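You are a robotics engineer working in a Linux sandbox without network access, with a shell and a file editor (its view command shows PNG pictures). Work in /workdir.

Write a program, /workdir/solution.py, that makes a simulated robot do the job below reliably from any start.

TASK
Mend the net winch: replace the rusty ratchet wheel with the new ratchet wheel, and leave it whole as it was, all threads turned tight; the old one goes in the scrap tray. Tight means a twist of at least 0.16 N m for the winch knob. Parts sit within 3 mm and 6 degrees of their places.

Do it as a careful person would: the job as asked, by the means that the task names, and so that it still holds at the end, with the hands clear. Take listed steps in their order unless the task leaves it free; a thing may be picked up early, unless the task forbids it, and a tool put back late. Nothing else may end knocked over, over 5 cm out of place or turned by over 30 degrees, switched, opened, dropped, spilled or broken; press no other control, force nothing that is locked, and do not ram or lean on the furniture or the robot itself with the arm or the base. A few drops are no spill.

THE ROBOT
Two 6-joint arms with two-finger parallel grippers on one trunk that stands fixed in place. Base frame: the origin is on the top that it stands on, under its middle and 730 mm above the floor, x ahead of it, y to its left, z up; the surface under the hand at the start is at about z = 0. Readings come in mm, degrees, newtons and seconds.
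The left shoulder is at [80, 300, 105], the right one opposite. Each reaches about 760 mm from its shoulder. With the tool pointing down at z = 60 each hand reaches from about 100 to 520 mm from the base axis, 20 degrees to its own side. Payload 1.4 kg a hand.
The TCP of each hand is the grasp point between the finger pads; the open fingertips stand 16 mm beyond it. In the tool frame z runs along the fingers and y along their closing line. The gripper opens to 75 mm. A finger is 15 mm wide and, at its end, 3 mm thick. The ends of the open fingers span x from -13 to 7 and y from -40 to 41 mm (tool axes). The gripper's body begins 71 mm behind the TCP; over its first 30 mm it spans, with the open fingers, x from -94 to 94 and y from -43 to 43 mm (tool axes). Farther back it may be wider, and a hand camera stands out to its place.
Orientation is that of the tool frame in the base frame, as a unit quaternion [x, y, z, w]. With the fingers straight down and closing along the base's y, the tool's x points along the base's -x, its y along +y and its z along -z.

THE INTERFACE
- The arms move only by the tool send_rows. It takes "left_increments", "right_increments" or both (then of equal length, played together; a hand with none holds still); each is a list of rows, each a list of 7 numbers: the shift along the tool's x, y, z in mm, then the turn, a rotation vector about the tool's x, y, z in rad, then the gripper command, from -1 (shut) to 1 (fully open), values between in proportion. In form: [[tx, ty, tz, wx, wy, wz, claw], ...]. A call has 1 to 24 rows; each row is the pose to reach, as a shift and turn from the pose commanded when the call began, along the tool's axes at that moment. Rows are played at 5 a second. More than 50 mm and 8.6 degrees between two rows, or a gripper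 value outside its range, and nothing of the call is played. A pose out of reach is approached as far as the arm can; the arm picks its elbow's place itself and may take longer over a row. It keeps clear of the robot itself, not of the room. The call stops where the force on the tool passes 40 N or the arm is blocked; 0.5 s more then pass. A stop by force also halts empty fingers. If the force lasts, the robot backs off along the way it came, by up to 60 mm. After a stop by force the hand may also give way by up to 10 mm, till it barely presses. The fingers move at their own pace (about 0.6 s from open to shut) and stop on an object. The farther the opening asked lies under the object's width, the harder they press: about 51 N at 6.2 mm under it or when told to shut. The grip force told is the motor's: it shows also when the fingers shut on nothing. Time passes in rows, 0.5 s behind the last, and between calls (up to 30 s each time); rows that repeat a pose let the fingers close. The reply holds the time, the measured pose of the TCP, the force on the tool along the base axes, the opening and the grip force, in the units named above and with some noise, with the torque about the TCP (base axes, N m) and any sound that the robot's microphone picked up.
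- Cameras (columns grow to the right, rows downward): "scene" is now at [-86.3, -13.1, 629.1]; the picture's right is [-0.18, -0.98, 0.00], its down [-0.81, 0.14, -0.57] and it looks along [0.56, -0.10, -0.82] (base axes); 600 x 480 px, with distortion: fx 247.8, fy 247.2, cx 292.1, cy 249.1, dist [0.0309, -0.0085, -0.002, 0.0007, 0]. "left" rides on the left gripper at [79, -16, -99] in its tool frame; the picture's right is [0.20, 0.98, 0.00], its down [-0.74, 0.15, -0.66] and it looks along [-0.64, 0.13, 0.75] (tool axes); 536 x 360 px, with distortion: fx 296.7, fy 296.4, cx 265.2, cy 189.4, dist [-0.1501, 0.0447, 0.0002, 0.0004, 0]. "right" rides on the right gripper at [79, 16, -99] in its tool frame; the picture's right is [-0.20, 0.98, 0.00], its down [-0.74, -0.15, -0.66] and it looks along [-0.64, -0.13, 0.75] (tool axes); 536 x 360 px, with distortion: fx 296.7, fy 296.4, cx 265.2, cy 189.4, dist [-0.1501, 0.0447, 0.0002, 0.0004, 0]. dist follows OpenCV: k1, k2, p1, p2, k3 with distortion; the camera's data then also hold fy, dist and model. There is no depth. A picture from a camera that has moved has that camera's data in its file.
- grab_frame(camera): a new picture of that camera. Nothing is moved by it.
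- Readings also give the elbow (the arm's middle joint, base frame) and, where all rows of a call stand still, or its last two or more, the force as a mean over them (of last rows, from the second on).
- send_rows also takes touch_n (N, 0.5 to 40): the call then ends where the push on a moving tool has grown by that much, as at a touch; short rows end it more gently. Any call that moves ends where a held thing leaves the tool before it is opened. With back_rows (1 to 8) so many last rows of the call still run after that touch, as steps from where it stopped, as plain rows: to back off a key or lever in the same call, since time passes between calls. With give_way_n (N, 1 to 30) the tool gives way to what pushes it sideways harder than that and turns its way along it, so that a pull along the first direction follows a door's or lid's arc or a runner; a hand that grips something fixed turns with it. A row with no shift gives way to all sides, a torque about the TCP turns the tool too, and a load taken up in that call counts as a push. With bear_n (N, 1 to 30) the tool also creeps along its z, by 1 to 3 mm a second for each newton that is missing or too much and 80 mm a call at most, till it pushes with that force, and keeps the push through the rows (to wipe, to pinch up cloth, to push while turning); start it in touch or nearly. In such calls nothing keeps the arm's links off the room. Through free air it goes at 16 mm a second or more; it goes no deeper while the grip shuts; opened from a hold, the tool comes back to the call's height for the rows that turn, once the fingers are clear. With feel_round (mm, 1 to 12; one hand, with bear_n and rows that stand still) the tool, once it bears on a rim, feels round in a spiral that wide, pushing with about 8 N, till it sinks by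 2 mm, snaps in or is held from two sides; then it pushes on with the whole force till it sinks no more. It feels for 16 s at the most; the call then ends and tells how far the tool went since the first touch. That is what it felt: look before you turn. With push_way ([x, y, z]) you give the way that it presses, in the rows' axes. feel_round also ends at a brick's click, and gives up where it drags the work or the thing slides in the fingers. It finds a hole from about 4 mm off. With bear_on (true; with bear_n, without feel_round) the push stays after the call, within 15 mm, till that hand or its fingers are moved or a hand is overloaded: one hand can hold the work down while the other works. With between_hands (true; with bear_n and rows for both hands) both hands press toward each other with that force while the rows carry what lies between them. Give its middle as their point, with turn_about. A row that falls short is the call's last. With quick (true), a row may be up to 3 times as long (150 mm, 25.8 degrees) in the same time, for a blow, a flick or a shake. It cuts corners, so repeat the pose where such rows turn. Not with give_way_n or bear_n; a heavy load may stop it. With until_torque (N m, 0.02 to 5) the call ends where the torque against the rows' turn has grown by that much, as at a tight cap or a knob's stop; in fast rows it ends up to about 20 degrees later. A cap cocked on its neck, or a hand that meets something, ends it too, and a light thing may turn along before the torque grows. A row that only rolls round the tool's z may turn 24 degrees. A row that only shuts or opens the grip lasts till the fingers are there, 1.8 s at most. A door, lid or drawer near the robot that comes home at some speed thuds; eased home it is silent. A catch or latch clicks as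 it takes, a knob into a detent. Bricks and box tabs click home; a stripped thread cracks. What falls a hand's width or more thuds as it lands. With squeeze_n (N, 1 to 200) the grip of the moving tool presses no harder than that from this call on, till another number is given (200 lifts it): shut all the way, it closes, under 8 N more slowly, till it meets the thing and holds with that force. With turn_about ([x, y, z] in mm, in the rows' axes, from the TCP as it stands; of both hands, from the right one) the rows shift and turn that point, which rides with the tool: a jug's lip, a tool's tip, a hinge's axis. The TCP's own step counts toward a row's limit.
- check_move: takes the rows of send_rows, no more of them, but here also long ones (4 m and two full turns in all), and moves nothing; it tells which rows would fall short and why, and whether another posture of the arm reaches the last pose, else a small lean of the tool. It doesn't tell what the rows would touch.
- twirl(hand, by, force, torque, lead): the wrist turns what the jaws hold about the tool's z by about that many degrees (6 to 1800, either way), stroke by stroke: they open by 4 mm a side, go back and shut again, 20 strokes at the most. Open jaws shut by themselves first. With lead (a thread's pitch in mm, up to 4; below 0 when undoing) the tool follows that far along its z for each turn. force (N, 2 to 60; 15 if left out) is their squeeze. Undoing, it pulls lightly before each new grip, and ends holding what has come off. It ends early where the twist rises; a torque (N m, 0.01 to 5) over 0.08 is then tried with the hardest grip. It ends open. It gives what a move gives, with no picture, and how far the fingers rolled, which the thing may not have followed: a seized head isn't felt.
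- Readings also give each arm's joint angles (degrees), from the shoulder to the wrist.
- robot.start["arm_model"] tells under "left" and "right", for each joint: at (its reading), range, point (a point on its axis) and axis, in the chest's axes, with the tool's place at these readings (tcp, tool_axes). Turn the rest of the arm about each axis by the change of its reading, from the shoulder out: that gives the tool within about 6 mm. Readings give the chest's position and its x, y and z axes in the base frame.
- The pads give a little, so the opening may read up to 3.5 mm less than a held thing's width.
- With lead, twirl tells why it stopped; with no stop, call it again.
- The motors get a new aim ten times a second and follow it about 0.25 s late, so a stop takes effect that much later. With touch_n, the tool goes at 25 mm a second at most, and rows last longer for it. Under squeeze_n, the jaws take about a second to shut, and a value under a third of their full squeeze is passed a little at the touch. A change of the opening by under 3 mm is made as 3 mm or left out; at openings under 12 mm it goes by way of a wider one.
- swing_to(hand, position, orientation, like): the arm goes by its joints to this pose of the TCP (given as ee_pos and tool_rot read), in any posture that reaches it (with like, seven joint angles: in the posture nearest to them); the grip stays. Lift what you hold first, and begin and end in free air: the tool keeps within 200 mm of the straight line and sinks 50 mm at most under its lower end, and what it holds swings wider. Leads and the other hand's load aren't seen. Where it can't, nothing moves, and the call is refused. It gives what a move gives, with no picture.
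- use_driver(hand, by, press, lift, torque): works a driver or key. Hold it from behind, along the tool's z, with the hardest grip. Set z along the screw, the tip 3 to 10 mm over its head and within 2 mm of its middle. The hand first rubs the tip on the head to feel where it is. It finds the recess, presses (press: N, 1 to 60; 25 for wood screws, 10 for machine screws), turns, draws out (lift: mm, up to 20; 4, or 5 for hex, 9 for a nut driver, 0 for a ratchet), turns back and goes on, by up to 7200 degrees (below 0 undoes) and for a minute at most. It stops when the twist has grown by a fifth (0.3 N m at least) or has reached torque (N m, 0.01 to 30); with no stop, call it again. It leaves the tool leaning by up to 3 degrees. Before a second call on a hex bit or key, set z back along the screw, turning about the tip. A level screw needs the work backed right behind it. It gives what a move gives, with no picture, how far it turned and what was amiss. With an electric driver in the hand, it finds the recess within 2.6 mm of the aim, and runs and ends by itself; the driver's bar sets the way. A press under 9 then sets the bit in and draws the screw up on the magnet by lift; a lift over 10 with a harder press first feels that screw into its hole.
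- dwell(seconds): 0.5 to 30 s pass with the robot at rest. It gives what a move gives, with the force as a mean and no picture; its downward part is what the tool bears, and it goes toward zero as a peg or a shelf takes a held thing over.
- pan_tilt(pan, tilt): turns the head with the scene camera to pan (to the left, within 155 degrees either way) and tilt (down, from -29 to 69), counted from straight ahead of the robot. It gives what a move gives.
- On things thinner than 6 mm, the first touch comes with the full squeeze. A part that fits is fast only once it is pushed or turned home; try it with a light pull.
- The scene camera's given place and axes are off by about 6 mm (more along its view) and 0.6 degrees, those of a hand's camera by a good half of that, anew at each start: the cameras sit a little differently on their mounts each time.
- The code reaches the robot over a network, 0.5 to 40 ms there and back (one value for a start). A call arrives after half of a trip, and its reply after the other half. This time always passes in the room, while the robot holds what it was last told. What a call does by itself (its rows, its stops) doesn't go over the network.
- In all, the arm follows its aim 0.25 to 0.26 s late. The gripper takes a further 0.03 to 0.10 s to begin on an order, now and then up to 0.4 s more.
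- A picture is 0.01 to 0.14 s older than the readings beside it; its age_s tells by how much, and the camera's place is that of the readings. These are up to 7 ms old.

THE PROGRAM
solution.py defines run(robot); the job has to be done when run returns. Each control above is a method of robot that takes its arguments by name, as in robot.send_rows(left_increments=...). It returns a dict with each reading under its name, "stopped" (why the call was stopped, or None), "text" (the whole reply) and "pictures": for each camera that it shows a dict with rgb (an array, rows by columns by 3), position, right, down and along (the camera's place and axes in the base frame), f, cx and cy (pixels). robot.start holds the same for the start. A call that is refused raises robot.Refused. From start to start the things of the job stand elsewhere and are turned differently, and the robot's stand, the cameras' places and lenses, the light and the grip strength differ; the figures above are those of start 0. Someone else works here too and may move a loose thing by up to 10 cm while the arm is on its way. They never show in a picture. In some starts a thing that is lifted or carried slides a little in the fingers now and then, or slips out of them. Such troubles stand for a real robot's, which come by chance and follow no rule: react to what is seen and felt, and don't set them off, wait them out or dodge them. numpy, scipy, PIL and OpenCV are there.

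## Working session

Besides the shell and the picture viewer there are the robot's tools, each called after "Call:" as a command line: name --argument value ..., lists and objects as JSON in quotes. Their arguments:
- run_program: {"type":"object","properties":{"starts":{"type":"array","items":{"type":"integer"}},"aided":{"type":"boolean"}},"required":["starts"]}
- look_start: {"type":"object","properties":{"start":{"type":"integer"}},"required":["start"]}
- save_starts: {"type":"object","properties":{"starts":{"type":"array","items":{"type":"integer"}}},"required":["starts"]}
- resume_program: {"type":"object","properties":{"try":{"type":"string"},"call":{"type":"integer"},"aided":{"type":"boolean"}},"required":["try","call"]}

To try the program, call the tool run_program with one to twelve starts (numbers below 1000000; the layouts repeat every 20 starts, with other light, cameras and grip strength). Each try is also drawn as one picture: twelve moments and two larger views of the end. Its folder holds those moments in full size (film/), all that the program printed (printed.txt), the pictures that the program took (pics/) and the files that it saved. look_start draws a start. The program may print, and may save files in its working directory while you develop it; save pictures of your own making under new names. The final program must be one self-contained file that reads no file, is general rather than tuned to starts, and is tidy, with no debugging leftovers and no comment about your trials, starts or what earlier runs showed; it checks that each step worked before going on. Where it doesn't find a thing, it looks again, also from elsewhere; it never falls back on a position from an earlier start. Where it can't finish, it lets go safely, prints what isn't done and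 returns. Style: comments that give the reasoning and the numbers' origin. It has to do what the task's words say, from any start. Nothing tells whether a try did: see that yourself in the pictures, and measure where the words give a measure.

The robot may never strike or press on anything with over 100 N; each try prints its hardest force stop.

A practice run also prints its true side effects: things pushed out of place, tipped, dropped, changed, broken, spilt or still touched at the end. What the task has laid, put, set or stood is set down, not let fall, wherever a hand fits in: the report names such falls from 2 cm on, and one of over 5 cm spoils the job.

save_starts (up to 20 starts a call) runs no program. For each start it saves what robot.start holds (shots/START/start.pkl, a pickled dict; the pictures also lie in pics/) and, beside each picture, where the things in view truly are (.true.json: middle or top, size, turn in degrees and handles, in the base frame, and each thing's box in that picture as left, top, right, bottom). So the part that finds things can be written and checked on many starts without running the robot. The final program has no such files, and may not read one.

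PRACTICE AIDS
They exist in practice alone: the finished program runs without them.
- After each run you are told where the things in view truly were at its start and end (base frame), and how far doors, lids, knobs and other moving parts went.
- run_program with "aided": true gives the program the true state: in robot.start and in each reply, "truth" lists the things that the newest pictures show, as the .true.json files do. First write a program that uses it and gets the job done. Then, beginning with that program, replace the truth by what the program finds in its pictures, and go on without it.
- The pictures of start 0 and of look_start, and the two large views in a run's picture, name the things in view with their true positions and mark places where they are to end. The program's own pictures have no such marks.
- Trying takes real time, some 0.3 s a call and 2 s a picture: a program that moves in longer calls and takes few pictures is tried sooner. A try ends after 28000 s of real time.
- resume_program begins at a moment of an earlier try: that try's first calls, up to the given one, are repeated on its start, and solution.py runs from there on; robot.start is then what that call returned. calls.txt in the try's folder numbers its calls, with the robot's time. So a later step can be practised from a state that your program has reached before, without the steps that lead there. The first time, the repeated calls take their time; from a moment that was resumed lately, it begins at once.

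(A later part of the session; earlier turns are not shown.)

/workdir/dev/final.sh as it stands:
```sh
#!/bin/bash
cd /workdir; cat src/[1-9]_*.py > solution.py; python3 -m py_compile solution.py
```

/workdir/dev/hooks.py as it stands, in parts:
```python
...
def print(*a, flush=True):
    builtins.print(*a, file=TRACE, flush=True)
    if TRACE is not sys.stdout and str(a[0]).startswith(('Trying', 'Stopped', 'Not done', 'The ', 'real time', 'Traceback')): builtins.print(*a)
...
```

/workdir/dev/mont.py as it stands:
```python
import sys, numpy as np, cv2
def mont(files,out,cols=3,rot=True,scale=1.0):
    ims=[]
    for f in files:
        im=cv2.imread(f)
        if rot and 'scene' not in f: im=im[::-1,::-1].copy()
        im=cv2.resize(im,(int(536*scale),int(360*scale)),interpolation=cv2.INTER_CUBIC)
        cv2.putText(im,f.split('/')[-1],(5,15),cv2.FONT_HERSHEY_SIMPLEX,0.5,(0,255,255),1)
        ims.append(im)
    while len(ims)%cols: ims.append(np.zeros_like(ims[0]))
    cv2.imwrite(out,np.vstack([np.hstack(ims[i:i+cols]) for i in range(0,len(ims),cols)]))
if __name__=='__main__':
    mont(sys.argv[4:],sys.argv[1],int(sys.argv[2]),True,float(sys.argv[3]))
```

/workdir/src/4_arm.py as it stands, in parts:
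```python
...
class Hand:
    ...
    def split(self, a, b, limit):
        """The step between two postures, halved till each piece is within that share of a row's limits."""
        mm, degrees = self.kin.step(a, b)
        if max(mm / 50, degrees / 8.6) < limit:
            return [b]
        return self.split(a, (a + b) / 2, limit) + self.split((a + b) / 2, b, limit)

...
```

Call:
run_program --starts '[348,349,350,351,352,353,354,355,356,357,358,359]'

```text
start 348: the program ran to its end; ended at 404 s after 249 calls; force stops 0; side effects: none; picture: runs/048_start348/film.png
truly, at the start (base frame, mm): winch plate middle [363.0, -26.0, 71.0], turned -133.0 degrees; new ratchet wheel middle [228.0, -185.0, 21.0], turned 13.0 degrees; strap drum middle [377.0, -11.0, 77.0], turned -133.0 degrees; winch crank middle [353.0, -37.0, 117.0], turned -133.0 degrees; winch knob middle [377.0, -11.0, 122.0], turned -133.0 degrees; rusty ratchet wheel middle [377.0, -11.0, 45.0], turned -133.0 degrees; winch scrap top [288.0, 170.0, 15.0], turned -90.0 degrees; blue lead middle [383.0, 420.0, 3.0]; scrap tray middle [288.0, 170.0, 25.0], turned -90.0 degrees; yellow lead middle [383.0, 480.0, 3.0]; winch leaflet middle [621.0, -185.0, 133.0], turned -90.0 degrees; winch repair board middle [338.0, -75.0, 5.0], turned -90.0 degrees; red lead middle [383.0, 540.0, 3.0]; yellow plug middle [213.0, 496.0, 7.0], turned 90.0 degrees; red plug middle [213.0, 524.0, 7.0], turned 90.0 degrees; red plug middle [213.0, 556.0, 7.0], turned 90.0 degrees
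truly, at the end (base frame, mm): winch plate middle [363.0, -25.0, 71.0], turned -133.0 degrees; new ratchet wheel middle [377.0, -10.0, 45.0], turned 47.0 degrees; strap drum middle [376.0, -10.0, 77.0], turned -133.0 degrees; winch crank middle [352.0, -36.0, 117.0], turned -133.0 degrees; winch knob middle [377.0, -11.0, 122.0], turned 146.0 degrees; rusty ratchet wheel middle [288.0, 171.0, 25.0], turned -120.0 degrees; winch scrap top [288.0, 170.0, 15.0], turned -90.0 degrees; blue plug middle [213.0, 404.0, 7.0], turned 90.0 degrees; blue plug middle [213.0, 436.0, 7.0], turned 90.0 degrees; yellow plug middle [213.0, 464.0, 7.0], turned 90.0 degrees; yellow plug middle [213.0, 496.0, 7.0], turned 90.0 degrees; blue lead middle [383.0, 420.0, 3.0]; red plug middle [213.0, 524.0, 7.0], turned 90.0 degrees; yellow lead middle [383.0, 480.0, 3.0]; red lead middle [383.0, 540.0, 3.0]; scrap tray middle [288.0, 170.0, 25.0], turned -90.0 degrees
The winch is mended.

start 349: the program ran to its end; ended at 469 s after 321 calls; force stops 0; side effects: none; picture: runs/048_start349/film.png
truly, at the start (base frame, mm): winch plate middle [250.0, -89.0, 71.0], turned -89.0 degrees; new ratchet wheel middle [203.0, -342.0, 21.0], turned -127.0 degrees; strap drum middle [250.0, -69.0, 77.0], turned -89.0 degrees; winch crank middle [250.0, -104.0, 117.0], turned -89.0 degrees; winch knob middle [250.0, -69.0, 122.0], turned -89.0 degrees; rusty ratchet wheel middle [250.0, -69.0, 45.0], turned -89.0 degrees; winch scrap top [288.0, 120.0, 15.0], turned -90.0 degrees; blue lead middle [383.0, 370.0, 3.0]; yellow lead middle [383.0, 430.0, 3.0]; winch repair board middle [338.0, -125.0, 5.0], turned -90.0 degrees; blue plug middle [213.0, 354.0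, 7.0], turned 90.0 degrees; blue plug middle [213.0, 386.0, 7.0], turned 90.0 degrees; red lead middle [383.0, 490.0, 3.0]; scrap tray middle [288.0, 120.0, 25.0], turned -90.0 degrees; winch leaflet middle [623.0, -145.0, 133.0], turned -93.0 degrees
truly, at the end (base frame, mm): winch plate middle [250.0, -89.0, 71.0], turned -89.0 degrees; new ratchet wheel middle [250.0, -68.0, 45.0], turned -89.0 degrees; strap drum middle [250.0, -69.0, 77.0], turned -89.0 degrees; winch crank middle [251.0, -104.0, 117.0], turned -90.0 degrees; winch knob middle [250.0, -69.0, 122.0], turned 51.0 degrees; rusty ratchet wheel middle [290.0, 118.0, 25.0], turned -37.0 degrees; winch scrap top [288.0, 120.0, 15.0], turned -90.0 degrees; yellow plug middle [213.0, 414.0, 7.0], turned 90.0 degrees; blue plug middle [213.0, 386.0, 7.0], turned 90.0 degrees; yellow plug middle [213.0, 446.0, 7.0], turned 90.0 degrees; blue plug middle [213.0, 354.0, 7.0], turned 90.0 degrees; red plug middle [213.0, 474.0, 7.0], turned 90.0 degrees; yellow lead middle [383.0, 430.0, 3.0]; blue lead middle [383.0, 370.0, 3.0]; red lead middle [383.0, 490.0, 3.0]; scrap tray middle [288.0, 120.0, 25.0], turned -90.0 degrees
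Trying again: the drum has slipped from the left hand
Trying again: the drum has slipped from the left hand
The winch is mended.

start 350: the program ran to its end; ended at 377 s after 248 calls; force stops 0; side effects: none; picture: runs/048_start350/film.png
truly, at the start (base frame, mm): winch plate middle [283.0, 3.0, 71.0], turned -103.0 degrees; new ratchet wheel middle [232.0, -213.0, 21.0], turned 22.0 degrees; strap drum middle [288.0, 22.0, 77.0], turned -103.0 degrees; winch crank middle [280.0, -12.0, 117.0], turned -103.0 degrees; winch knob middle [288.0, 22.0, 122.0], turned -103.0 degrees; rusty ratchet wheel middle [288.0, 22.0, 45.0], turned -103.0 degrees; winch scrap top [278.0, 222.0, 15.0], turned -89.0 degrees; scrap tray middle [278.0, 222.0, 25.0], turned -89.0 degrees; blue lead middle [383.0, 470.0, 3.0]; yellow lead middle [383.0, 530.0, 3.0]; blue plug middle [213.0, 486.0, 7.0], turned 90.0 degrees; yellow plug middle [213.0, 514.0, 7.0], turned 90.0 degrees; winch repair board middle [331.0, -22.0, 5.0], turned -89.0 degrees; red lead middle [383.0, 590.0, 3.0]; yellow plug middle [213.0, 546.0, 7.0], turned 90.0 degrees; red plug middle [213.0, 574.0, 7.0], turned 90.0 degrees
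truly, at the end (base frame, mm): winch plate middle [283.0, 3.0, 71.0], turned -104.0 degrees; new ratchet wheel middle [288.0, 23.0, 45.0], turned -13.0 degrees; strap drum middle [288.0, 23.0, 77.0], turned -104.0 degrees; winch crank middle [280.0, -11.0, 117.0], turned -104.0 degrees; winch knob middle [288.0, 23.0, 122.0], turned 146.0 degrees; rusty ratchet wheel middle [282.0, 223.0, 25.0], turned -111.0 degrees; winch scrap top [278.0, 222.0, 15.0], turned -89.0 degrees; blue plug middle [213.0, 454.0, 7.0], turned 90.0 degrees; blue plug middle [213.0, 486.0, 7.0], turned 90.0 degrees; yellow plug middle [213.0, 514.0, 7.0], turned 90.0 degrees; blue lead middle [383.0, 470.0, 3.0]; yellow lead middle [383.0, 530.0, 3.0]; scrap tray middle [278.0, 222.0, 25.0], turned -89.0 degrees; red lead middle [383.0, 590.0, 3.0]; winch repair board middle [331.0, -22.0, 5.0], turned -89.0 degrees
The winch is mended.

start 351: the program ran to its end; ended at 381 s after 252 calls; force stops 0; side effects: none; picture: runs/048_start351/film.png
truly, at the start (base frame, mm): winch plate middle [324.0, -11.0, 71.0], turned -98.0 degrees; new ratchet wheel middle [312.0, -258.0, 21.0], turned 79.0 degrees; strap drum middle [327.0, 9.0, 77.0], turned -98.0 degrees; winch crank middle [322.0, -26.0, 117.0], turned -98.0 degrees; winch knob middle [327.0, 9.0, 122.0], turned -98.0 degrees; rusty ratchet wheel middle [327.0, 9.0, 45.0], turned -98.0 degrees; winch scrap top [302.0, 226.0, 15.0], turned -94.0 degrees; scrap tray middle [302.0, 226.0, 25.0], turned -94.0 degrees; blue lead middle [383.0, 520.0, 3.0]; blue plug middle [213.0, 504.0, 7.0], turned 90.0 degrees; winch repair board middle [334.0, -22.0, 5.0], turned -94.0 degrees; yellow lead middle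 [383.0, 580.0, 3.0]; blue plug middle [213.0, 536.0, 7.0], turned 90.0 degrees; yellow plug middle [213.0, 564.0, 7.0], turned 90.0 degrees; winch leaflet middle [627.0, 23.0, 133.0], turned -89.0 degrees; red lead middle [383.0, 640.0, 3.0]
truly, at the end (base frame, mm): winch plate middle [324.0, -10.0, 71.0], turned -99.0 degrees; new ratchet wheel middle [328.0, 10.0, 45.0], turned 172.0 degrees; strap drum middle [328.0, 9.0, 77.0], turned -98.0 degrees; winch crank middle [323.0, -25.0, 117.0], turned -98.0 degrees; winch knob middle [327.0, 9.0, 122.0], turned 161.0 degrees; rusty ratchet wheel middle [307.0, 224.0, 25.0], turned -106.0 degrees; winch scrap top [302.0, 226.0, 15.0], turned -94.0 degrees; blue plug middle [213.0, 504.0, 7.0], turned 90.0 degrees; blue lead middle [383.0, 520.0, 3.0]; scrap tray middle [302.0, 226.0, 25.0], turned -94.0 degrees; yellow lead middle [383.0, 580.0, 3.0]; red lead middle [383.0, 640.0, 3.0]; winch repair board middle [334.0, -22.0, 5.0], turned -94.0 degrees
The winch is mended.

start 352: the program ran to its end; ended at 409 s after 269 calls; force stops 0; side effects: none; picture: runs/048_start352/film.png
truly, at the start (base frame, mm): winch plate middle [222.0, -28.0, 71.0], turned -101.0 degrees; new ratchet wheel middle [268.0, -331.0, 21.0], turned -39.0 degrees; strap drum middle [226.0, -8.0, 77.0], turned -101.0 degrees; winch crank middle [219.0, -43.0, 117.0], turned -101.0 degrees; winch knob middle [226.0, -8.0, 122.0], turned -101.0 degrees; rusty ratchet wheel middle [226.0, -8.0, 45.0], turned -101.0 degrees; winch scrap top [238.0, 156.0, 15.0], turned -90.0 degrees; blue lead middle [333.0, 420.0, 3.0]; yellow lead middle [333.0, 480.0, 3.0]; scrap tray middle [238.0, 156.0, 25.0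], turned -90.0 degrees; winch repair board middle [287.0, -90.0, 5.0], turned -90.0 degrees; winch leaflet middle [564.0, -75.0, 133.0], turned -87.0 degrees; red lead middle [333.0, 540.0, 3.0]; yellow plug middle [163.0, 464.0, 7.0], turned 90.0 degrees; yellow plug middle [163.0, 496.0, 7.0], turned 90.0 degrees; red plug middle [163.0, 524.0, 7.0], turned 90.0 degrees
truly, at the end (base frame, mm): winch plate middle [222.0, -27.0, 71.0], turned -101.0 degrees; new ratchet wheel middle [226.0, -8.0, 45.0], turned 78.0 degrees; strap drum middle [226.0, -8.0, 77.0], turned -102.0 degrees; winch crank middle [219.0, -43.0, 117.0], turned -102.0 degrees; winch knob middle [226.0, -8.0, 122.0], turned -31.0 degrees; rusty ratchet wheel middle [239.0, 155.0, 25.0], turned -38.0 degrees; winch scrap top [238.0, 156.0, 15.0], turned -90.0 degrees; blue lead middle [333.0, 420.0, 3.0]; blue plug middle [163.0, 404.0, 7.0], turned 90.0 degrees; yellow lead middle [333.0, 480.0, 3.0]; blue plug middle [163.0, 436.0, 7.0], turned 90.0 degrees; yellow plug middle [163.0, 464.0, 7.0], turned 90.0 degrees; red lead middle [333.0, 540.0, 3.0]; scrap tray middle [238.0, 156.0, 25.0], turned -90.0 degrees; winch repair board middle [287.0, -90.0, 5.0], turned -90.0 degrees; winch leaflet middle [564.0, -75.0, 133.0], turned -87.0 degrees
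The winch is mended.

start 353: the program ran to its end; ended at 415 s after 257 calls; force stops 0; side effects: none; picture: runs/048_start353/film.png
truly, at the start (base frame, mm): winch plate middle [348.0, 54.0, 71.0], turned -62.0 degrees; new ratchet wheel middle [204.0, -192.0, 21.0], turned 57.0 degrees; strap drum middle [338.0, 72.0, 77.0], turned -62.0 degrees; winch crank middle [355.0, 40.0, 117.0], turned -62.0 degrees; winch knob middle [338.0, 72.0, 122.0], turned -62.0 degrees; rusty ratchet wheel middle [338.0, 72.0, 45.0], turned -62.0 degrees; winch scrap top [293.0, 261.0, 15.0], turned -91.0 degrees; scrap tray middle [293.0, 261.0, 25.0], turned -91.0 degrees; blue lead middle [383.0, 520.0, 3.0]; blue plug middle [213.0, 504.0, 7.0], turned 90.0 degrees; winch repair board middle [336.0, 15.0, 5.0], turned -91.0 degrees; yellow lead middle [383.0, 580.0, 3.0]; blue plug middle [213.0, 536.0, 7.0], turned 90.0 degrees; winch leaflet middle [633.0, 43.0, 133.0], turned -89.0 degrees; yellow plug middle [213.0, 564.0, 7.0], turned 90.0 degrees; red lead middle [383.0, 640.0, 3.0]
truly, at the end (base frame, mm): winch plate middle [347.0, 54.0, 71.0], turned -62.0 degrees; new ratchet wheel middle [338.0, 72.0, 45.0], turned 119.0 degrees; strap drum middle [337.0, 72.0, 77.0], turned -60.0 degrees; winch crank middle [355.0, 42.0, 117.0], turned -61.0 degrees; winch knob middle [338.0, 72.0, 122.0], turned 3.0 degrees; rusty ratchet wheel middle [296.0, 263.0, 25.0], turned -8.0 degrees; winch scrap top [293.0, 261.0, 15.0], turned -91.0 degrees; blue plug middle [213.0, 504.0, 7.0], turned 90.0 degrees; scrap tray middle [293.0, 261.0, 25.0], turned -91.0 degrees; blue plug middle [213.0, 536.0, 7.0], turned 90.0 degrees; blue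 lead middle [383.0, 520.0, 3.0]; yellow lead middle [383.0, 580.0, 3.0]; red lead middle [383.0, 640.0, 3.0]; winch repair board middle [336.0, 15.0, 5.0], turned -91.0 degrees
Trying again: the drum has slipped from the left hand
The winch is mended.

start 354: the program ran to its end; ended at 373 s after 254 calls; force stops 0; side effects: none; picture: runs/048_start354/film.png
truly, at the start (base frame, mm): winch plate middle [310.0, -143.0, 71.0], turned -55.0 degrees; new ratchet wheel middle [285.0, -390.0, 21.0], turned 141.0 degrees; strap drum middle [298.0, -127.0, 77.0], turned -55.0 degrees; winch crank middle [319.0, -155.0, 117.0], turned -55.0 degrees; winch knob middle [298.0, -127.0, 122.0], turned -55.0 degrees; rusty ratchet wheel middle [298.0, -127.0, 45.0], turned -55.0 degrees; winch scrap top [295.0, 61.0, 15.0], turned -92.0 degrees; blue lead middle [383.0, 320.0, 3.0]; yellow lead middle [383.0, 380.0, 3.0]; winch repair board middle [335.0, -186.0, 5.0], turned -92.0 degrees; red lead middle [383.0, 440.0, 3.0]; blue plug middle [213.0, 304.0, 7.0], turned 90.0 degrees; blue plug middle [213.0, 336.0, 7.0], turned 90.0 degrees; yellow plug middle [213.0, 364.0, 7.0], turned 90.0 degrees; yellow plug middle [213.0, 396.0, 7.0], turned 90.0 degrees; winch leaflet middle [632.0, -172.0, 133.0], turned -91.0 degrees
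truly, at the end (base frame, mm): winch plate middle [309.0, -143.0, 71.0], turned -54.0 degrees; new ratchet wheel middle [297.0, -126.0, 45.0], turned -145.0 degrees; strap drum middle [297.0, -126.0, 77.0], turned -55.0 degrees; winch crank middle [317.0, -155.0, 117.0], turned -55.0 degrees; winch knob middle [297.0, -126.0, 122.0], turned 70.0 degrees; rusty ratchet wheel middle [296.0, 64.0, 25.0], turned -34.0 degrees; winch scrap top [295.0, 61.0, 15.0], turned -92.0 degrees; yellow plug middle [213.0, 364.0, 7.0], turned 90.0 degrees; blue plug middle [213.0, 336.0, 7.0], turned 90.0 degrees; yellow plug middle [213.0, 396.0, 7.0], turned 90.0 degrees; blue plug middle [213.0, 304.0, 7.0], turned 90.0 degrees; red plug middle [213.0, 424.0, 7.0], turned 90.0 degrees; yellow lead middle [383.0, 380.0, 3.0]; blue lead middle [383.0, 320.0, 3.0]; red plug middle [213.0, 456.0, 7.0], turned 90.0 degrees; red lead middle [383.0, 440.0, 3.0]
The winch is mended.

start 355: the program ran to its end; ended at 404 s after 273 calls; force stops 0; side effects: none; picture: runs/048_start355/film.png
truly, at the start (base frame, mm): winch plate middle [321.0, -153.0, 71.0], turned -94.0 degrees; new ratchet wheel middle [159.0, -114.0, 21.0], turned 67.0 degrees; strap drum middle [322.0, -133.0, 77.0], turned -94.0 degrees; winch crank middle [320.0, -168.0, 117.0], turned -94.0 degrees; winch knob middle [322.0, -133.0, 122.0], turned -94.0 degrees; rusty ratchet wheel middle [322.0, -133.0, 45.0], turned -94.0 degrees; winch scrap top [240.0, 163.0, 15.0], turned -91.0 degrees; blue lead middle [333.0, 420.0, 3.0]; yellow lead middle [333.0, 480.0, 3.0]; scrap tray middle [240.0, 163.0, 25.0], turned -91.0 degrees; winch leaflet middle [566.0, -120.0, 133.0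], turned -91.0 degrees; winch repair board middle [287.0, -83.0, 5.0], turned -91.0 degrees; red lead middle [333.0, 540.0, 3.0]; yellow plug middle [163.0, 464.0, 7.0], turned 90.0 degrees; yellow plug middle [163.0, 496.0, 7.0], turned 90.0 degrees; red plug middle [163.0, 524.0, 7.0], turned 90.0 degrees
truly, at the end (base frame, mm): winch plate middle [321.0, -153.0, 71.0], turned -94.0 degrees; new ratchet wheel middle [322.0, -132.0, 45.0], turned 85.0 degrees; strap drum middle [322.0, -133.0, 77.0], turned -95.0 degrees; winch crank middle [319.0, -168.0, 117.0], turned -94.0 degrees; winch knob middle [322.0, -133.0, 122.0], turned -133.0 degrees; rusty ratchet wheel middle [245.0, 160.0, 25.0], turned -69.0 degrees; winch scrap top [240.0, 163.0, 15.0], turned -91.0 degrees; blue lead middle [333.0, 420.0, 3.0]; yellow lead middle [333.0, 480.0, 3.0]; blue plug middle [163.0, 404.0, 7.0], turned 90.0 degrees; red lead middle [333.0, 540.0, 3.0]; scrap tray middle [240.0, 163.0, 25.0], turned -91.0 degrees; winch repair board middle [287.0, -83.0, 5.0], turned -91.0 degrees; winch leaflet middle [566.0, -120.0, 133.0], turned -91.0 degrees
Trying again: the new wheel has slipped from the right hand
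The winch is mended.

start 356: the program ran to its end; ended at 421 s after 276 calls; force stops 0; side effects: none; picture: runs/048_start356/film.png
truly, at the start (base frame, mm): winch plate middle [287.0, -25.0, 71.0], turned -99.0 degrees; new ratchet wheel middle [258.0, -189.0, 21.0], turned -123.0 degrees; strap drum middle [291.0, -5.0, 77.0], turned -99.0 degrees; winch crank middle [285.0, -40.0, 117.0], turned -99.0 degrees; winch knob middle [291.0, -5.0, 122.0], turned -99.0 degrees; rusty ratchet wheel middle [291.0, -5.0, 45.0], turned -99.0 degrees; winch scrap top [290.0, 152.0, 15.0], turned -93.0 degrees; blue lead middle [383.0, 420.0, 3.0]; scrap tray middle [290.0, 152.0, 25.0], turned -93.0 degrees; yellow lead middle [383.0, 480.0, 3.0]; blue plug middle [213.0, 404.0, 7.0], turned 90.0 degrees; winch repair board middle [329.0, -95.0, 5.0], turned -93.0 degrees; red lead middle [383.0, 540.0, 3.0]; yellow plug middle [213.0, 496.0, 7.0], turned 90.0 degrees; red plug middle [213.0, 524.0, 7.0], turned 90.0 degrees; winch leaflet middle [623.0, -47.0, 133.0], turned -91.0 degrees
truly, at the end (base frame, mm): winch plate middle [287.0, -24.0, 71.0], turned -99.0 degrees; new ratchet wheel middle [291.0, -5.0, 45.0], turned -99.0 degrees; strap drum middle [291.0, -5.0, 77.0], turned -99.0 degrees; winch crank middle [286.0, -39.0, 117.0], turned -99.0 degrees; winch knob middle [291.0, -5.0, 122.0], turned -167.0 degrees; rusty ratchet wheel middle [291.0, 154.0, 25.0], turned -123.0 degrees; winch scrap top [290.0, 152.0, 15.0], turned -93.0 degrees; blue plug middle [213.0, 404.0, 7.0], turned 90.0 degrees; blue plug middle [213.0, 436.0, 7.0], turned 90.0 degrees; yellow plug middle [213.0, 464.0, 7.0], turned 90.0 degrees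; yellow plug middle [213.0, 496.0, 7.0], turned 90.0 degrees; blue lead middle [383.0, 420.0, 3.0]; red plug middle [213.0, 524.0, 7.0], turned 90.0 degrees; yellow lead middle [383.0, 480.0, 3.0]; red plug middle [213.0, 556.0, 7.0], turned 90.0 degrees; red lead middle [383.0, 540.0, 3.0]
The winch is mended.

start 357: the program ran to its end; ended at 368 s after 231 calls; force stops 0; side effects: none; picture: runs/048_start357/film.png
truly, at the start (base frame, mm): winch plate middle [326.0, 55.0, 71.0], turned -92.0 degrees; new ratchet wheel middle [214.0, -151.0, 21.0], turned 86.0 degrees; strap drum middle [327.0, 75.0, 77.0], turned -92.0 degrees; winch crank middle [325.0, 40.0, 117.0], turned -92.0 degrees; winch knob middle [327.0, 75.0, 122.0], turned -92.0 degrees; rusty ratchet wheel middle [327.0, 75.0, 45.0], turned -92.0 degrees; winch scrap top [286.0, 235.0, 15.0], turned -93.0 degrees; scrap tray middle [286.0, 235.0, 25.0], turned -93.0 degrees; blue lead middle [383.0, 520.0, 3.0]; blue plug middle [213.0, 504.0, 7.0], turned 90.0 degrees; yellow lead middle [383.0, 580.0, 3.0]; winch repair board middle [325.0, -12.0, 5.0], turned -93.0 degrees; blue plug middle [213.0, 536.0, 7.0], turned 90.0 degrees; winch leaflet middle [629.0, -46.0, 133.0], turned -88.0 degrees; yellow plug middle [213.0, 564.0, 7.0], turned 90.0 degrees; red lead middle [383.0, 640.0, 3.0]
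truly, at the end (base frame, mm): winch plate middle [326.0, 55.0, 71.0], turned -92.0 degrees; new ratchet wheel middle [327.0, 75.0, 45.0], turned 178.0 degrees; strap drum middle [327.0, 75.0, 77.0], turned -92.0 degrees; winch crank middle [325.0, 40.0, 117.0], turned -92.0 degrees; winch knob middle [327.0, 75.0, 122.0], turned 42.0 degrees; rusty ratchet wheel middle [291.0, 234.0, 25.0], turned -109.0 degrees; winch scrap top [286.0, 235.0, 15.0], turned -93.0 degrees; blue plug middle [213.0, 504.0, 7.0], turned 90.0 degrees; blue lead middle [383.0, 520.0, 3.0]; scrap tray middle [286.0, 235.0, 25.0], turned -93.0 degrees; yellow lead middle [383.0, 580.0, 3.0]; red lead middle [383.0, 640.0, 3.0]; winch repair board middle [325.0, -12.0, 5.0], turned -93.0 degrees
The winch is mended.

start 358: the program ran to its end; ended at 395 s after 240 calls; force stops 0; side effects: none; picture: runs/048_start358/film.png
truly, at the start (base frame, mm): winch plate middle [369.0, 25.0, 71.0], turned -144.0 degrees; new ratchet wheel middle [217.0, -194.0, 21.0], turned -171.0 degrees; strap drum middle [385.0, 37.0, 77.0], turned -144.0 degrees; winch crank middle [357.0, 16.0, 117.0], turned -144.0 degrees; winch knob middle [385.0, 37.0, 122.0], turned -144.0 degrees; rusty ratchet wheel middle [385.0, 37.0, 45.0], turned -144.0 degrees; winch scrap top [297.0, 248.0, 15.0], turned -94.0 degrees; scrap tray middle [297.0, 248.0, 25.0], turned -94.0 degrees; blue lead middle [383.0, 520.0, 3.0]; blue plug middle [213.0, 504.0, 7.0], turned 90.0 degrees; yellow lead middle [383.0, 580.0, 3.0]; blue plug middle [213.0, 536.0, 7.0], turned 90.0 degrees; winch repair board middle [328.0, 0.0, 5.0], turned -94.0 degrees; winch leaflet middle [631.0, 45.0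, 133.0], turned -89.0 degrees; yellow plug middle [213.0, 564.0, 7.0], turned 90.0 degrees; red lead middle [383.0, 640.0, 3.0]
truly, at the end (base frame, mm): winch plate middle [369.0, 25.0, 71.0], turned -144.0 degrees; new ratchet wheel middle [385.0, 37.0, 45.0], turned -143.0 degrees; strap drum middle [385.0, 37.0, 77.0], turned -143.0 degrees; winch crank middle [357.0, 16.0, 117.0], turned -143.0 degrees; winch knob middle [385.0, 37.0, 122.0], turned -118.0 degrees; rusty ratchet wheel middle [297.0, 249.0, 25.0], turned -101.0 degrees; winch scrap top [297.0, 248.0, 15.0], turned -94.0 degrees; blue plug middle [213.0, 504.0, 7.0], turned 90.0 degrees; scrap tray middle [297.0, 248.0, 25.0], turned -94.0 degrees; blue plug middle [213.0, 536.0, 7.0], turned 90.0 degrees; blue lead middle [383.0, 520.0, 3.0]; yellow lead middle [383.0, 580.0, 3.0]; red lead middle [383.0, 640.0, 3.0]; winch repair board middle [328.0, 0.0, 5.0], turned -94.0 degrees
The winch is mended.

start 359: the program ran to its end; ended at 387 s after 238 calls; force stops 0; side effects: none; picture: runs/048_start359/film.png
truly, at the start (base frame, mm): winch plate middle [366.0, -37.0, 71.0], turned -137.0 degrees; new ratchet wheel middle [236.0, -215.0, 21.0], turned -54.0 degrees; strap drum middle [381.0, -23.0, 77.0], turned -137.0 degrees; winch crank middle [355.0, -47.0, 117.0], turned -137.0 degrees; winch knob middle [381.0, -23.0, 122.0], turned -137.0 degrees; rusty ratchet wheel middle [381.0, -23.0, 45.0], turned -137.0 degrees; winch scrap top [287.0, 162.0, 15.0], turned -90.0 degrees; blue lead middle [383.0, 420.0, 3.0]; scrap tray middle [287.0, 162.0, 25.0], turned -90.0 degrees; yellow lead middle [383.0, 480.0, 3.0]; winch repair board middle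 [338.0, -83.0, 5.0], turned -90.0 degrees; red lead middle [383.0, 540.0, 3.0]; winch leaflet middle [612.0, -105.0, 133.0], turned -92.0 degrees; yellow plug middle [213.0, 496.0, 7.0], turned 90.0 degrees; red plug middle [213.0, 524.0, 7.0], turned 90.0 degrees; red plug middle [213.0, 556.0, 7.0], turned 90.0 degrees
truly, at the end (base frame, mm): winch plate middle [367.0, -36.0, 71.0], turned -137.0 degrees; new ratchet wheel middle [382.0, -22.0, 45.0], turned 44.0 degrees; strap drum middle [382.0, -22.0, 77.0], turned -136.0 degrees; winch crank middle [356.0, -46.0, 117.0], turned -136.0 degrees; winch knob middle [381.0, -22.0, 122.0], turned -72.0 degrees; rusty ratchet wheel middle [288.0, 163.0, 25.0], turned -121.0 degrees; winch scrap top [287.0, 162.0, 15.0], turned -90.0 degrees; blue plug middle [213.0, 404.0, 7.0], turned 90.0 degrees; blue plug middle [213.0, 436.0, 7.0], turned 90.0 degrees; yellow plug middle [213.0, 464.0, 7.0], turned 90.0 degrees; yellow plug middle [213.0, 496.0, 7.0], turned 90.0 degrees; blue lead middle [383.0, 420.0, 3.0]; red plug middle [213.0, 524.0, 7.0], turned 90.0 degrees; yellow lead middle [383.0, 480.0, 3.0]; red lead middle [383.0, 540.0, 3.0]; scrap tray middle [287.0, 162.0, 25.0], turned -90.0 degrees
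The winch is mended.
```

```bash
cd /workdir && grep -H "Trying again" runs/0{2[0-9],30,39,41,44,48}_*/printed.txt | cut -c1-120; echo; for n in 027 030 039 041 044 048; do echo $n $(ls -d runs/${n}_* | wc -l); done; for r in 041_start325 044_start338 048_start349 048_start353; do echo == $r; grep -B5 -A1 swing_to runs/$r/calls.txt | tr '\n' ';'; echo; done
```

```text
runs/021_start10/printed.txt:Trying again: the drum sits askew
runs/021_start10/printed.txt:Trying again: the drum sits askew
runs/021_start10/printed.txt:Trying again: the drum sits askew
runs/021_start14/printed.txt:Trying again: the new wheel and the shaft are not both to be seen
runs/021_start14/printed.txt:Trying again: the drum and the shaft are not both to be seen
runs/021_start14/printed.txt:Trying again: the drum and the shaft are not both to be seen
runs/021_start14/printed.txt:Trying again: the drum and the shaft are not both to be seen
runs/021_start14/printed.txt:Trying again: the drum and the shaft are not both to be seen
runs/021_start14/printed.txt:Trying again: the drum and the shaft are not both to be seen
runs/021_start20/printed.txt:Trying again: the drum has slipped from the left hand
runs/021_start31/printed.txt:Trying again: the drum sits askew
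runs/021_start31/printed.txt:Trying again: the drum sits askew
runs/021_start31/printed.txt:Trying again: the drum sits askew
runs/021_start31/printed.txt:Trying again: the drum sits askew
runs/021_start31/printed.txt:Trying again: the drum sits askew
runs/021_start35/printed.txt:Trying again: the new wheel and the shaft are not both to be seen
runs/021_start35/printed.txt:Trying again: the new wheel and the shaft are not both to be seen
runs/021_start35/printed.txt:Trying again: the new wheel and the shaft are not both to be seen
runs/021_start35/printed.txt:Trying again: the new wheel and the shaft are not both to be seen
runs/021_start35/printed.txt:Trying again: the new wheel and the shaft are not both to be seen
runs/022_start31/printed.txt:Trying again: the fingers do not get hold of the drum
runs/022_start44/printed.txt:Trying again: the drum has slipped from the left hand
runs/022_start46/printed.txt:Trying again: the drum has slipped from the left hand
runs/024_start61/printed.txt:Trying again: the rusty wheel has slipped from the left hand
runs/024_start72/printed.txt:Trying again: the drum has slipped from the left hand
runs/024_start77/printed.txt:Trying again: the rusty wheel has slipped from the left hand
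runs/024_start77/printed.txt:Trying again: no hand can take the rusty wheel where it is
runs/024_start77/printed.txt:Trying again: no hand can take the rusty wheel where it is
runs/024_start77/printed.txt:Trying again: no hand can take the rusty wheel where it is
runs/024_start77/printed.txt:Trying again: no hand can take the rusty wheel where it is
runs/024_start77/printed.txt:Trying again: no hand can take the rusty wheel where it is
runs/024_start77/printed.txt:Trying again: no hand can take the rusty wheel where it is
runs/024_start79/printed.txt:Trying again: the new wheel has slipped from the right hand
runs/027_start101/printed.txt:Trying again: the knob has slipped from the right hand
runs/027_start109/printed.txt:Trying again: no hand can take the knob where it is
runs/027_start109/printed.txt:Trying again: no hand can take the knob where it is
runs/027_start109/printed.txt:Trying again: no hand can take the knob where it is
runs/027_start109/printed.txt:Trying again: no hand can take the knob where it is
runs/027_start109/printed.txt:Trying again: no hand can take the knob where it is
runs/027_start109/printed.txt:Trying again: no hand can take the knob where it is
runs/027_start109/printed.txt:Trying again: no hand can take the knob where it is
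runs/028_start207/printed.txt:Trying again: the drum has slipped from the left hand
runs/030_start316/printed.txt:Trying again: the rusty wheel has slipped from the left hand
runs/030_start316/printed.txt:Trying again: the rusty wheel cannot be approached
runs/030_start316/printed.txt:Trying again: the rusty wheel cannot be approached
runs/030_start316/printed.txt:Trying again: the rusty wheel cannot be approached
runs/030_start316/printed.txt:Trying again: the rusty wheel cannot be approached
runs/030_start316/printed.txt:Trying again: the rusty wheel cannot be approached
runs/030_start316/printed.txt:Trying again: the rusty wheel cannot be approached
runs/030_start317/printed.txt:Trying again: the knob has slipped from the left hand
runs/030_start317/printed.txt:Trying again: the left hand cannot reach [ 358. -138.   42.]
runs/039_start401/printed.txt:Trying again: the drum and the shaft are not both to be seen
runs/039_start401/printed.txt:Trying again: the drum and the shaft are not both to be seen
runs/039_start401/printed.txt:Trying again: the drum and the shaft are not both to be seen
runs/039_start401/printed.txt:Trying again: the drum and the shaft are not both to be seen
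runs/039_start401/printed.txt:Trying again: the drum and the shaft are not both to be seen
runs/039_start401/printed.txt:Trying again: the drum and the shaft are not both to be seen
runs/039_start401/printed.txt:Trying again: the drum and the shaft are not both to be seen
runs/039_start406/printed.txt:Trying again: the rusty wheel has slipped from the left hand
runs/041_start325/printed.txt:Trying again: the drum has slipped from the left hand
runs/041_start328/printed.txt:Trying again: the rusty wheel has slipped from the left hand
runs/044_start338/printed.txt:Trying again: the drum has slipped from the left hand
runs/044_start346/printed.txt:Trying again: the new wheel has slipped from the right hand
runs/048_start349/printed.txt:Trying again: the drum has slipped from the left hand
runs/048_start349/printed.txt:Trying again: the drum has slipped from the left hand
runs/048_start353/printed.txt:Trying again: the drum has slipped from the left hand
runs/048_start355/printed.txt:Trying again: the new wheel has slipped from the right hand

027 12
030 12
039 12
041 12
044 12
048 12
== 041_start325
118 196.8 s send_rows;119 196.9 s grab_frame;120 198.6 s send_rows;121 200.4 s send_rows;122 202.7 s send_rows;123 203.4 s swing_to;124 204.8 s send_rows;
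== 044_start338
131 215.0 s send_rows;132 216.3 s send_rows;133 217.6 s send_rows;134 217.8 s check_move;135 220.0 s send_rows;136 220.7 s swing_to;137 222.1 s send_rows;
== 048_start349
63 124.1 s send_rows;64 125.0 s send_rows;65 125.9 s send_rows;66 127.3 s send_rows;67 129.9 s send_rows;68 130.6 s swing_to;69 131.9 s send_rows;--;83 149.3 s grab_frame;84 150.7 s send_rows;85 151.7 s send_rows;86 153.0 s send_rows;87 155.9 s send_rows;88 156.6 s swing_to;89 157.9 s send_rows;
== 048_start353
127 194.9 s send_rows;128 196.3 s send_rows;129 197.8 s send_rows;130 198.0 s check_move;131 200.1 s send_rows;132 200.8 s swing_to;133 202.2 s send_rows;
```

```bash
cd /workdir && python3 - <<'E'
import glob,re,sys
sys.path.insert(0,'dev')
from mont import mont
files=[]
for run,calls in (('041_start325',[123]),('044_start338',[136]),('048_start353',[132]),('048_start349',[68,88])):
    L=[l.split() for l in open(f'runs/{run}/calls.txt')]
    grabs=[int(l[0]) for l in L if l[-1]=='grab_frame']
    pics=[f for f in sorted(glob.glob(f'runs/{run}/pics/*.png')) if not f.split('/')[-1].startswith('000')]
    print(run,len(grabs),len(pics))
    for c in calls:
        k=sum(g<c for g in grabs)
        files+=pics[k-1:k+2]
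mont(files,'/tmp/m.png',3,True,0.75)
E
```

```text
041_start325 57 57
044_start338 59 59
048_start353 55 55
048_start349 63 63
```

View /tmp/m.png

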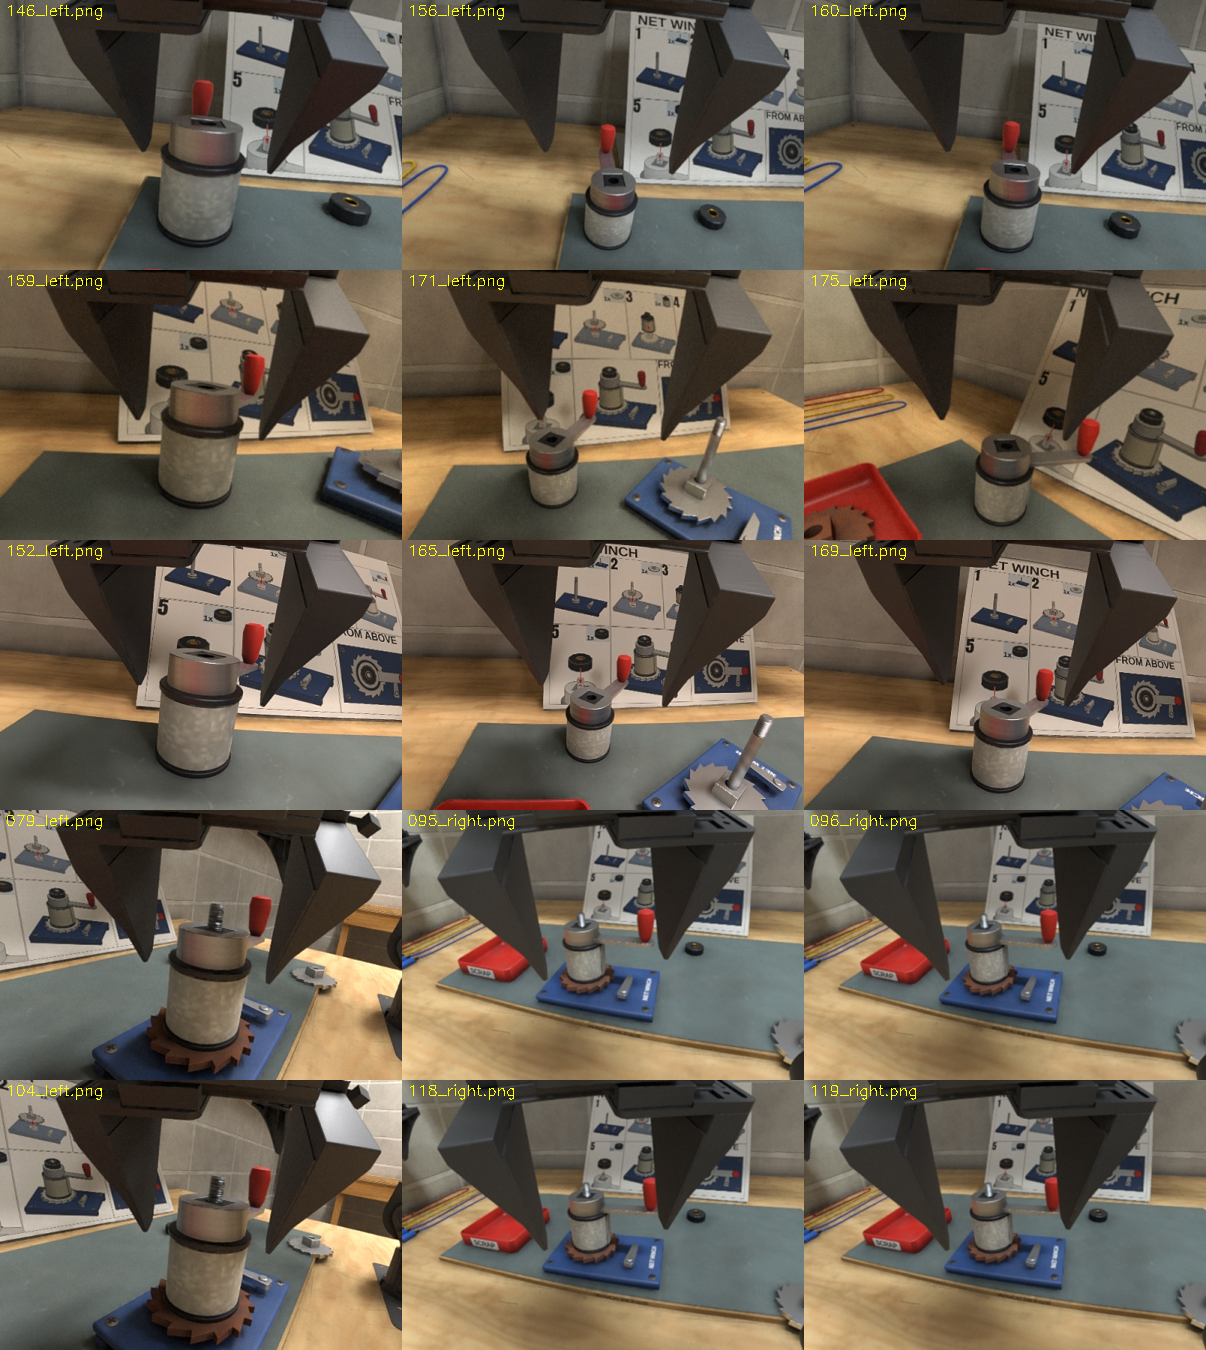

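```bash
cd /workdir && cat > solution.py <<'E'
def run(robot):
    s = robot.start
    print(s['stopped'], {k: v for k, v in s.items() if k.startswith('left_') and 'joint' not in k and 'elbow' not in k})
E
```

```text
(no output)
```

Call:
resume_program --try "048_start349" --call 66

```text
start 349: the program ran to its end; ended at 127 s after 0 calls; force stops 0; side effects: winch drum is still touched; picture: runs/049_start349/film.png
truly, at the start (base frame, mm): winch plate middle [250.0, -89.0, 71.0], turned -89.0 degrees; new ratchet wheel middle [203.0, -342.0, 21.0], turned -127.0 degrees; strap drum middle [250.0, -69.0, 77.0], turned -89.0 degrees; winch crank middle [250.0, -104.0, 117.0], turned -89.0 degrees; winch knob middle [250.0, -69.0, 122.0], turned -89.0 degrees; rusty ratchet wheel middle [250.0, -69.0, 45.0], turned -89.0 degrees; winch scrap top [288.0, 120.0, 15.0], turned -90.0 degrees; blue lead middle [383.0, 370.0, 3.0]; yellow lead middle [383.0, 430.0, 3.0]; winch repair board middle [338.0, -125.0, 5.0], turned -90.0 degrees; blue plug middle [213.0, 354.0, 7.0], turned 90.0 degrees; blue plug middle [213.0, 386.0, 7.0], turned 90.0 degrees; red lead middle [383.0, 490.0, 3.0]; scrap tray middle [288.0, 120.0, 25.0], turned -90.0 degrees; winch leaflet middle [623.0, -145.0, 133.0], turned -93.0 degrees
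truly, at the end (base frame, mm): winch plate middle [250.0, -89.0, 71.0], turned -89.0 degrees; new ratchet wheel middle [203.0, -342.0, 21.0], turned -127.0 degrees; strap drum middle [250.0, -68.0, 77.0], turned -89.0 degrees; winch crank middle [251.0, -104.0, 116.0], turned -89.0 degrees; winch knob middle [403.0, -223.0, 18.0], turned 13.0 degrees; rusty ratchet wheel middle [250.0, -69.0, 45.0], turned -89.0 degrees; winch scrap top [288.0, 120.0, 15.0], turned -90.0 degrees; winch repair board middle [338.0, -125.0, 5.0], turned -90.0 degrees; scrap tray middle [288.0, 120.0, 25.0], turned -90.0 degrees; winch leaflet middle [623.0, -145.0, 133.0], turned -93.0 degrees; blue plug middle [213.0, 354.0, 7.0], turned 90.0 degrees
None {'left_ee_pos': [252.4, -68.3, 79.2], 'left_tool_rot': [0.51, 0.803, -0.177, 0.252], 'left_force': [-1.9, 5.1, 0.0], 'left_mean force': [-1.6, 4.25, -0.45], 'left_wrist_torque': [-0.09, -0.03, 0.0], 'left_opening': 54.9, 'left_grip_force': 45.2}
```

Call:
resume_program --try "048_start349" --call 67

```text
start 349: the program ran to its end; ended at 130 s after 0 calls; force stops 0; side effects: winch drum is still touched; picture: runs/050_start349/film.png
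truly, at the start (base frame, mm): winch plate middle [250.0, -89.0, 71.0], turned -89.0 degrees; new ratchet wheel middle [203.0, -342.0, 21.0], turned -127.0 degrees; strap drum middle [250.0, -69.0, 77.0], turned -89.0 degrees; winch crank middle [250.0, -104.0, 117.0], turned -89.0 degrees; winch knob middle [250.0, -69.0, 122.0], turned -89.0 degrees; rusty ratchet wheel middle [250.0, -69.0, 45.0], turned -89.0 degrees; winch scrap top [288.0, 120.0, 15.0], turned -90.0 degrees; blue lead middle [383.0, 370.0, 3.0]; yellow lead middle [383.0, 430.0, 3.0]; winch repair board middle [338.0, -125.0, 5.0], turned -90.0 degrees; blue plug middle [213.0, 354.0, 7.0], turned 90.0 degrees; blue plug middle [213.0, 386.0, 7.0], turned 90.0 degrees; red lead middle [383.0, 490.0, 3.0]; scrap tray middle [288.0, 120.0, 25.0], turned -90.0 degrees; winch leaflet middle [623.0, -145.0, 133.0], turned -93.0 degrees
truly, at the end (base frame, mm): winch plate middle [250.0, -89.0, 71.0], turned -89.0 degrees; new ratchet wheel middle [203.0, -342.0, 21.0], turned -127.0 degrees; strap drum middle [250.0, -71.0, 175.0], turned -89.0 degrees; winch crank middle [251.0, -107.0, 214.0], turned -89.0 degrees; winch knob middle [403.0, -223.0, 18.0], turned 13.0 degrees; rusty ratchet wheel middle [250.0, -68.0, 45.0], turned -89.0 degrees; winch scrap top [288.0, 120.0, 15.0], turned -90.0 degrees; winch repair board middle [338.0, -125.0, 5.0], turned -90.0 degrees; scrap tray middle [288.0, 120.0, 25.0], turned -90.0 degrees; winch leaflet middle [623.0, -145.0, 133.0], turned -93.0 degrees
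None {'left_ee_pos': [254.6, -69.5, 177.9], 'left_tool_rot': [0.511, 0.803, -0.177, 0.251], 'left_force': [-0.9, 3.8, -8.1], 'left_wrist_torque': [-0.01, 0.01, -0.03], 'left_opening': 54.9, 'left_grip_force': 45.0}
```

Call:
resume_program --try "048_start349" --call 87

```text
start 349: the program ran to its end; ended at 157 s after 0 calls; force stops 0; side effects: winch drum is still touched; picture: runs/051_start349/film.png
truly, at the start (base frame, mm): winch plate middle [250.0, -89.0, 71.0], turned -89.0 degrees; new ratchet wheel middle [203.0, -342.0, 21.0], turned -127.0 degrees; strap drum middle [250.0, -69.0, 77.0], turned -89.0 degrees; winch crank middle [250.0, -104.0, 117.0], turned -89.0 degrees; winch knob middle [250.0, -69.0, 122.0], turned -89.0 degrees; rusty ratchet wheel middle [250.0, -69.0, 45.0], turned -89.0 degrees; winch scrap top [288.0, 120.0, 15.0], turned -90.0 degrees; blue lead middle [383.0, 370.0, 3.0]; yellow lead middle [383.0, 430.0, 3.0]; winch repair board middle [338.0, -125.0, 5.0], turned -90.0 degrees; blue plug middle [213.0, 354.0, 7.0], turned 90.0 degrees; blue plug middle [213.0, 386.0, 7.0], turned 90.0 degrees; red lead middle [383.0, 490.0, 3.0]; scrap tray middle [288.0, 120.0, 25.0], turned -90.0 degrees; winch leaflet middle [623.0, -145.0, 133.0], turned -93.0 degrees
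truly, at the end (base frame, mm): winch plate middle [250.0, -89.0, 71.0], turned -89.0 degrees; new ratchet wheel middle [203.0, -342.0, 21.0], turned -127.0 degrees; strap drum middle [251.0, -70.0, 173.0], turned -83.0 degrees; winch crank middle [255.0, -105.0, 212.0], turned -84.0 degrees; winch knob middle [403.0, -223.0, 18.0], turned 13.0 degrees; rusty ratchet wheel middle [250.0, -68.0, 45.0], turned -85.0 degrees; winch scrap top [288.0, 120.0, 15.0], turned -90.0 degrees; winch repair board middle [338.0, -125.0, 5.0], turned -90.0 degrees; scrap tray middle [288.0, 120.0, 25.0], turned -90.0 degrees; winch leaflet middle [623.0, -145.0, 133.0], turned -93.0 degrees
None {'left_ee_pos': [255.6, -69.5, 176.8], 'left_tool_rot': [0.514, 0.801, -0.176, 0.251], 'left_force': [-1.8, 4.7, -8.9], 'left_wrist_torque': [0.01, -0.04, -0.06], 'left_opening': 53.6, 'left_grip_force': 50.3}
```

```bash
cd /workdir && dev/final.sh; cmp solution.py old/solution_044.py && echo same; sed -n 100,116p runs/048_start349/calls.txt | tr '\n' ';'
```

```text
same
100 175.5 s send_rows;101 175.6 s grab_frame;102 176.8 s send_rows;103 176.8 s grab_frame;104 178.5 s send_rows;105 179.8 s send_rows;106 182.4 s send_rows;107 182.4 s grab_frame;108 182.6 s check_move;109 184.7 s send_rows;110 186.4 s send_rows;111 187.8 s send_rows;112 189.3 s send_rows;113 189.3 s grab_frame;114 189.9 s check_move;115 192.6 s send_rows;116 192.6 s grab_frame;
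```

```bash
cd /workdir && cat > solution.py <<'E'
def run(robot):
    s = robot.start
    print(s['stopped'], [k for k in s if not k.startswith('right_')])
    print(' | '.join(l for l in s['text'].splitlines() if not l.startswith('right_') and not l.startswith('chest')))
E
```

```text
(no output)
```

Call:
resume_program --try "048_start349" --call 67

```text
start 349: the program ran to its end; ended at 130 s after 0 calls; force stops 0; side effects: none; picture: runs/052_start349/film.png
truly, at the start (base frame, mm): winch plate middle [250.0, -89.0, 71.0], turned -89.0 degrees; new ratchet wheel middle [203.0, -342.0, 21.0], turned -127.0 degrees; strap drum middle [250.0, -69.0, 77.0], turned -89.0 degrees; winch crank middle [250.0, -104.0, 117.0], turned -89.0 degrees; winch knob middle [250.0, -69.0, 122.0], turned -89.0 degrees; rusty ratchet wheel middle [250.0, -69.0, 45.0], turned -89.0 degrees; winch scrap top [288.0, 120.0, 15.0], turned -90.0 degrees; blue lead middle [383.0, 370.0, 3.0]; yellow lead middle [383.0, 430.0, 3.0]; winch repair board middle [338.0, -125.0, 5.0], turned -90.0 degrees; blue plug middle [213.0, 354.0, 7.0], turned 90.0 degrees; blue plug middle [213.0, 386.0, 7.0], turned 90.0 degrees; red lead middle [383.0, 490.0, 3.0]; scrap tray middle [288.0, 120.0, 25.0], turned -90.0 degrees; winch leaflet middle [623.0, -145.0, 133.0], turned -93.0 degrees
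truly, at the end (base frame, mm): winch plate middle [250.0, -89.0, 71.0], turned -89.0 degrees; new ratchet wheel middle [203.0, -342.0, 21.0], turned -127.0 degrees; strap drum middle [250.0, -69.0, 77.0], turned -89.0 degrees; winch crank middle [251.0, -103.0, 117.0], turned -89.0 degrees; winch knob middle [403.0, -223.0, 18.0], turned 13.0 degrees; rusty ratchet wheel middle [250.0, -68.0, 45.0], turned -89.0 degrees; winch scrap top [288.0, 120.0, 15.0], turned -90.0 degrees; winch repair board middle [338.0, -125.0, 5.0], turned -90.0 degrees; scrap tray middle [288.0, 120.0, 25.0], turned -90.0 degrees; winch leaflet middle [623.0, -145.0, 133.0], turned -93.0 degrees
stopped in row 8 (left hand): the held thing left the tool; the commanded pose is now the measured one ['stopped', 'text', 'clock', 'left_ee_pos', 'left_tool_rot', 'left_force', 'left_wrist_torque', 'left_opening', 'left_grip_force', 'left_joint angles', 'left_elbow', "left joints allow a turn about the tool's z of", 'chest position', 'chest axes', 'head pan, tilt', 'stopped in row 8 (left hand)', 'pictures', 'arm_model']
clock: 130.0 | left_ee_pos: [262.0, -82.1, 175.6] | left_tool_rot: [0.501, 0.787, -0.202, 0.296] | left_force: [0.3, 0.6, 0.0] | left_wrist_torque: [0.05, -0.01, -0.02] | left_opening: 46.0 | left_grip_force: 0.1 | left_joint angles: [60.9, 7.2, 0.0, 92.8, 38.2, 86.0, -2.6] | left_elbow: [86.2, 253.9, 367.0] | left joints allow a turn about the tool's z of: [120.0, -120.0] | head pan, tilt: [-22.6, 59.6] | stopped in row 8 (left hand): the held thing left the tool; the commanded pose is now the measured one
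```

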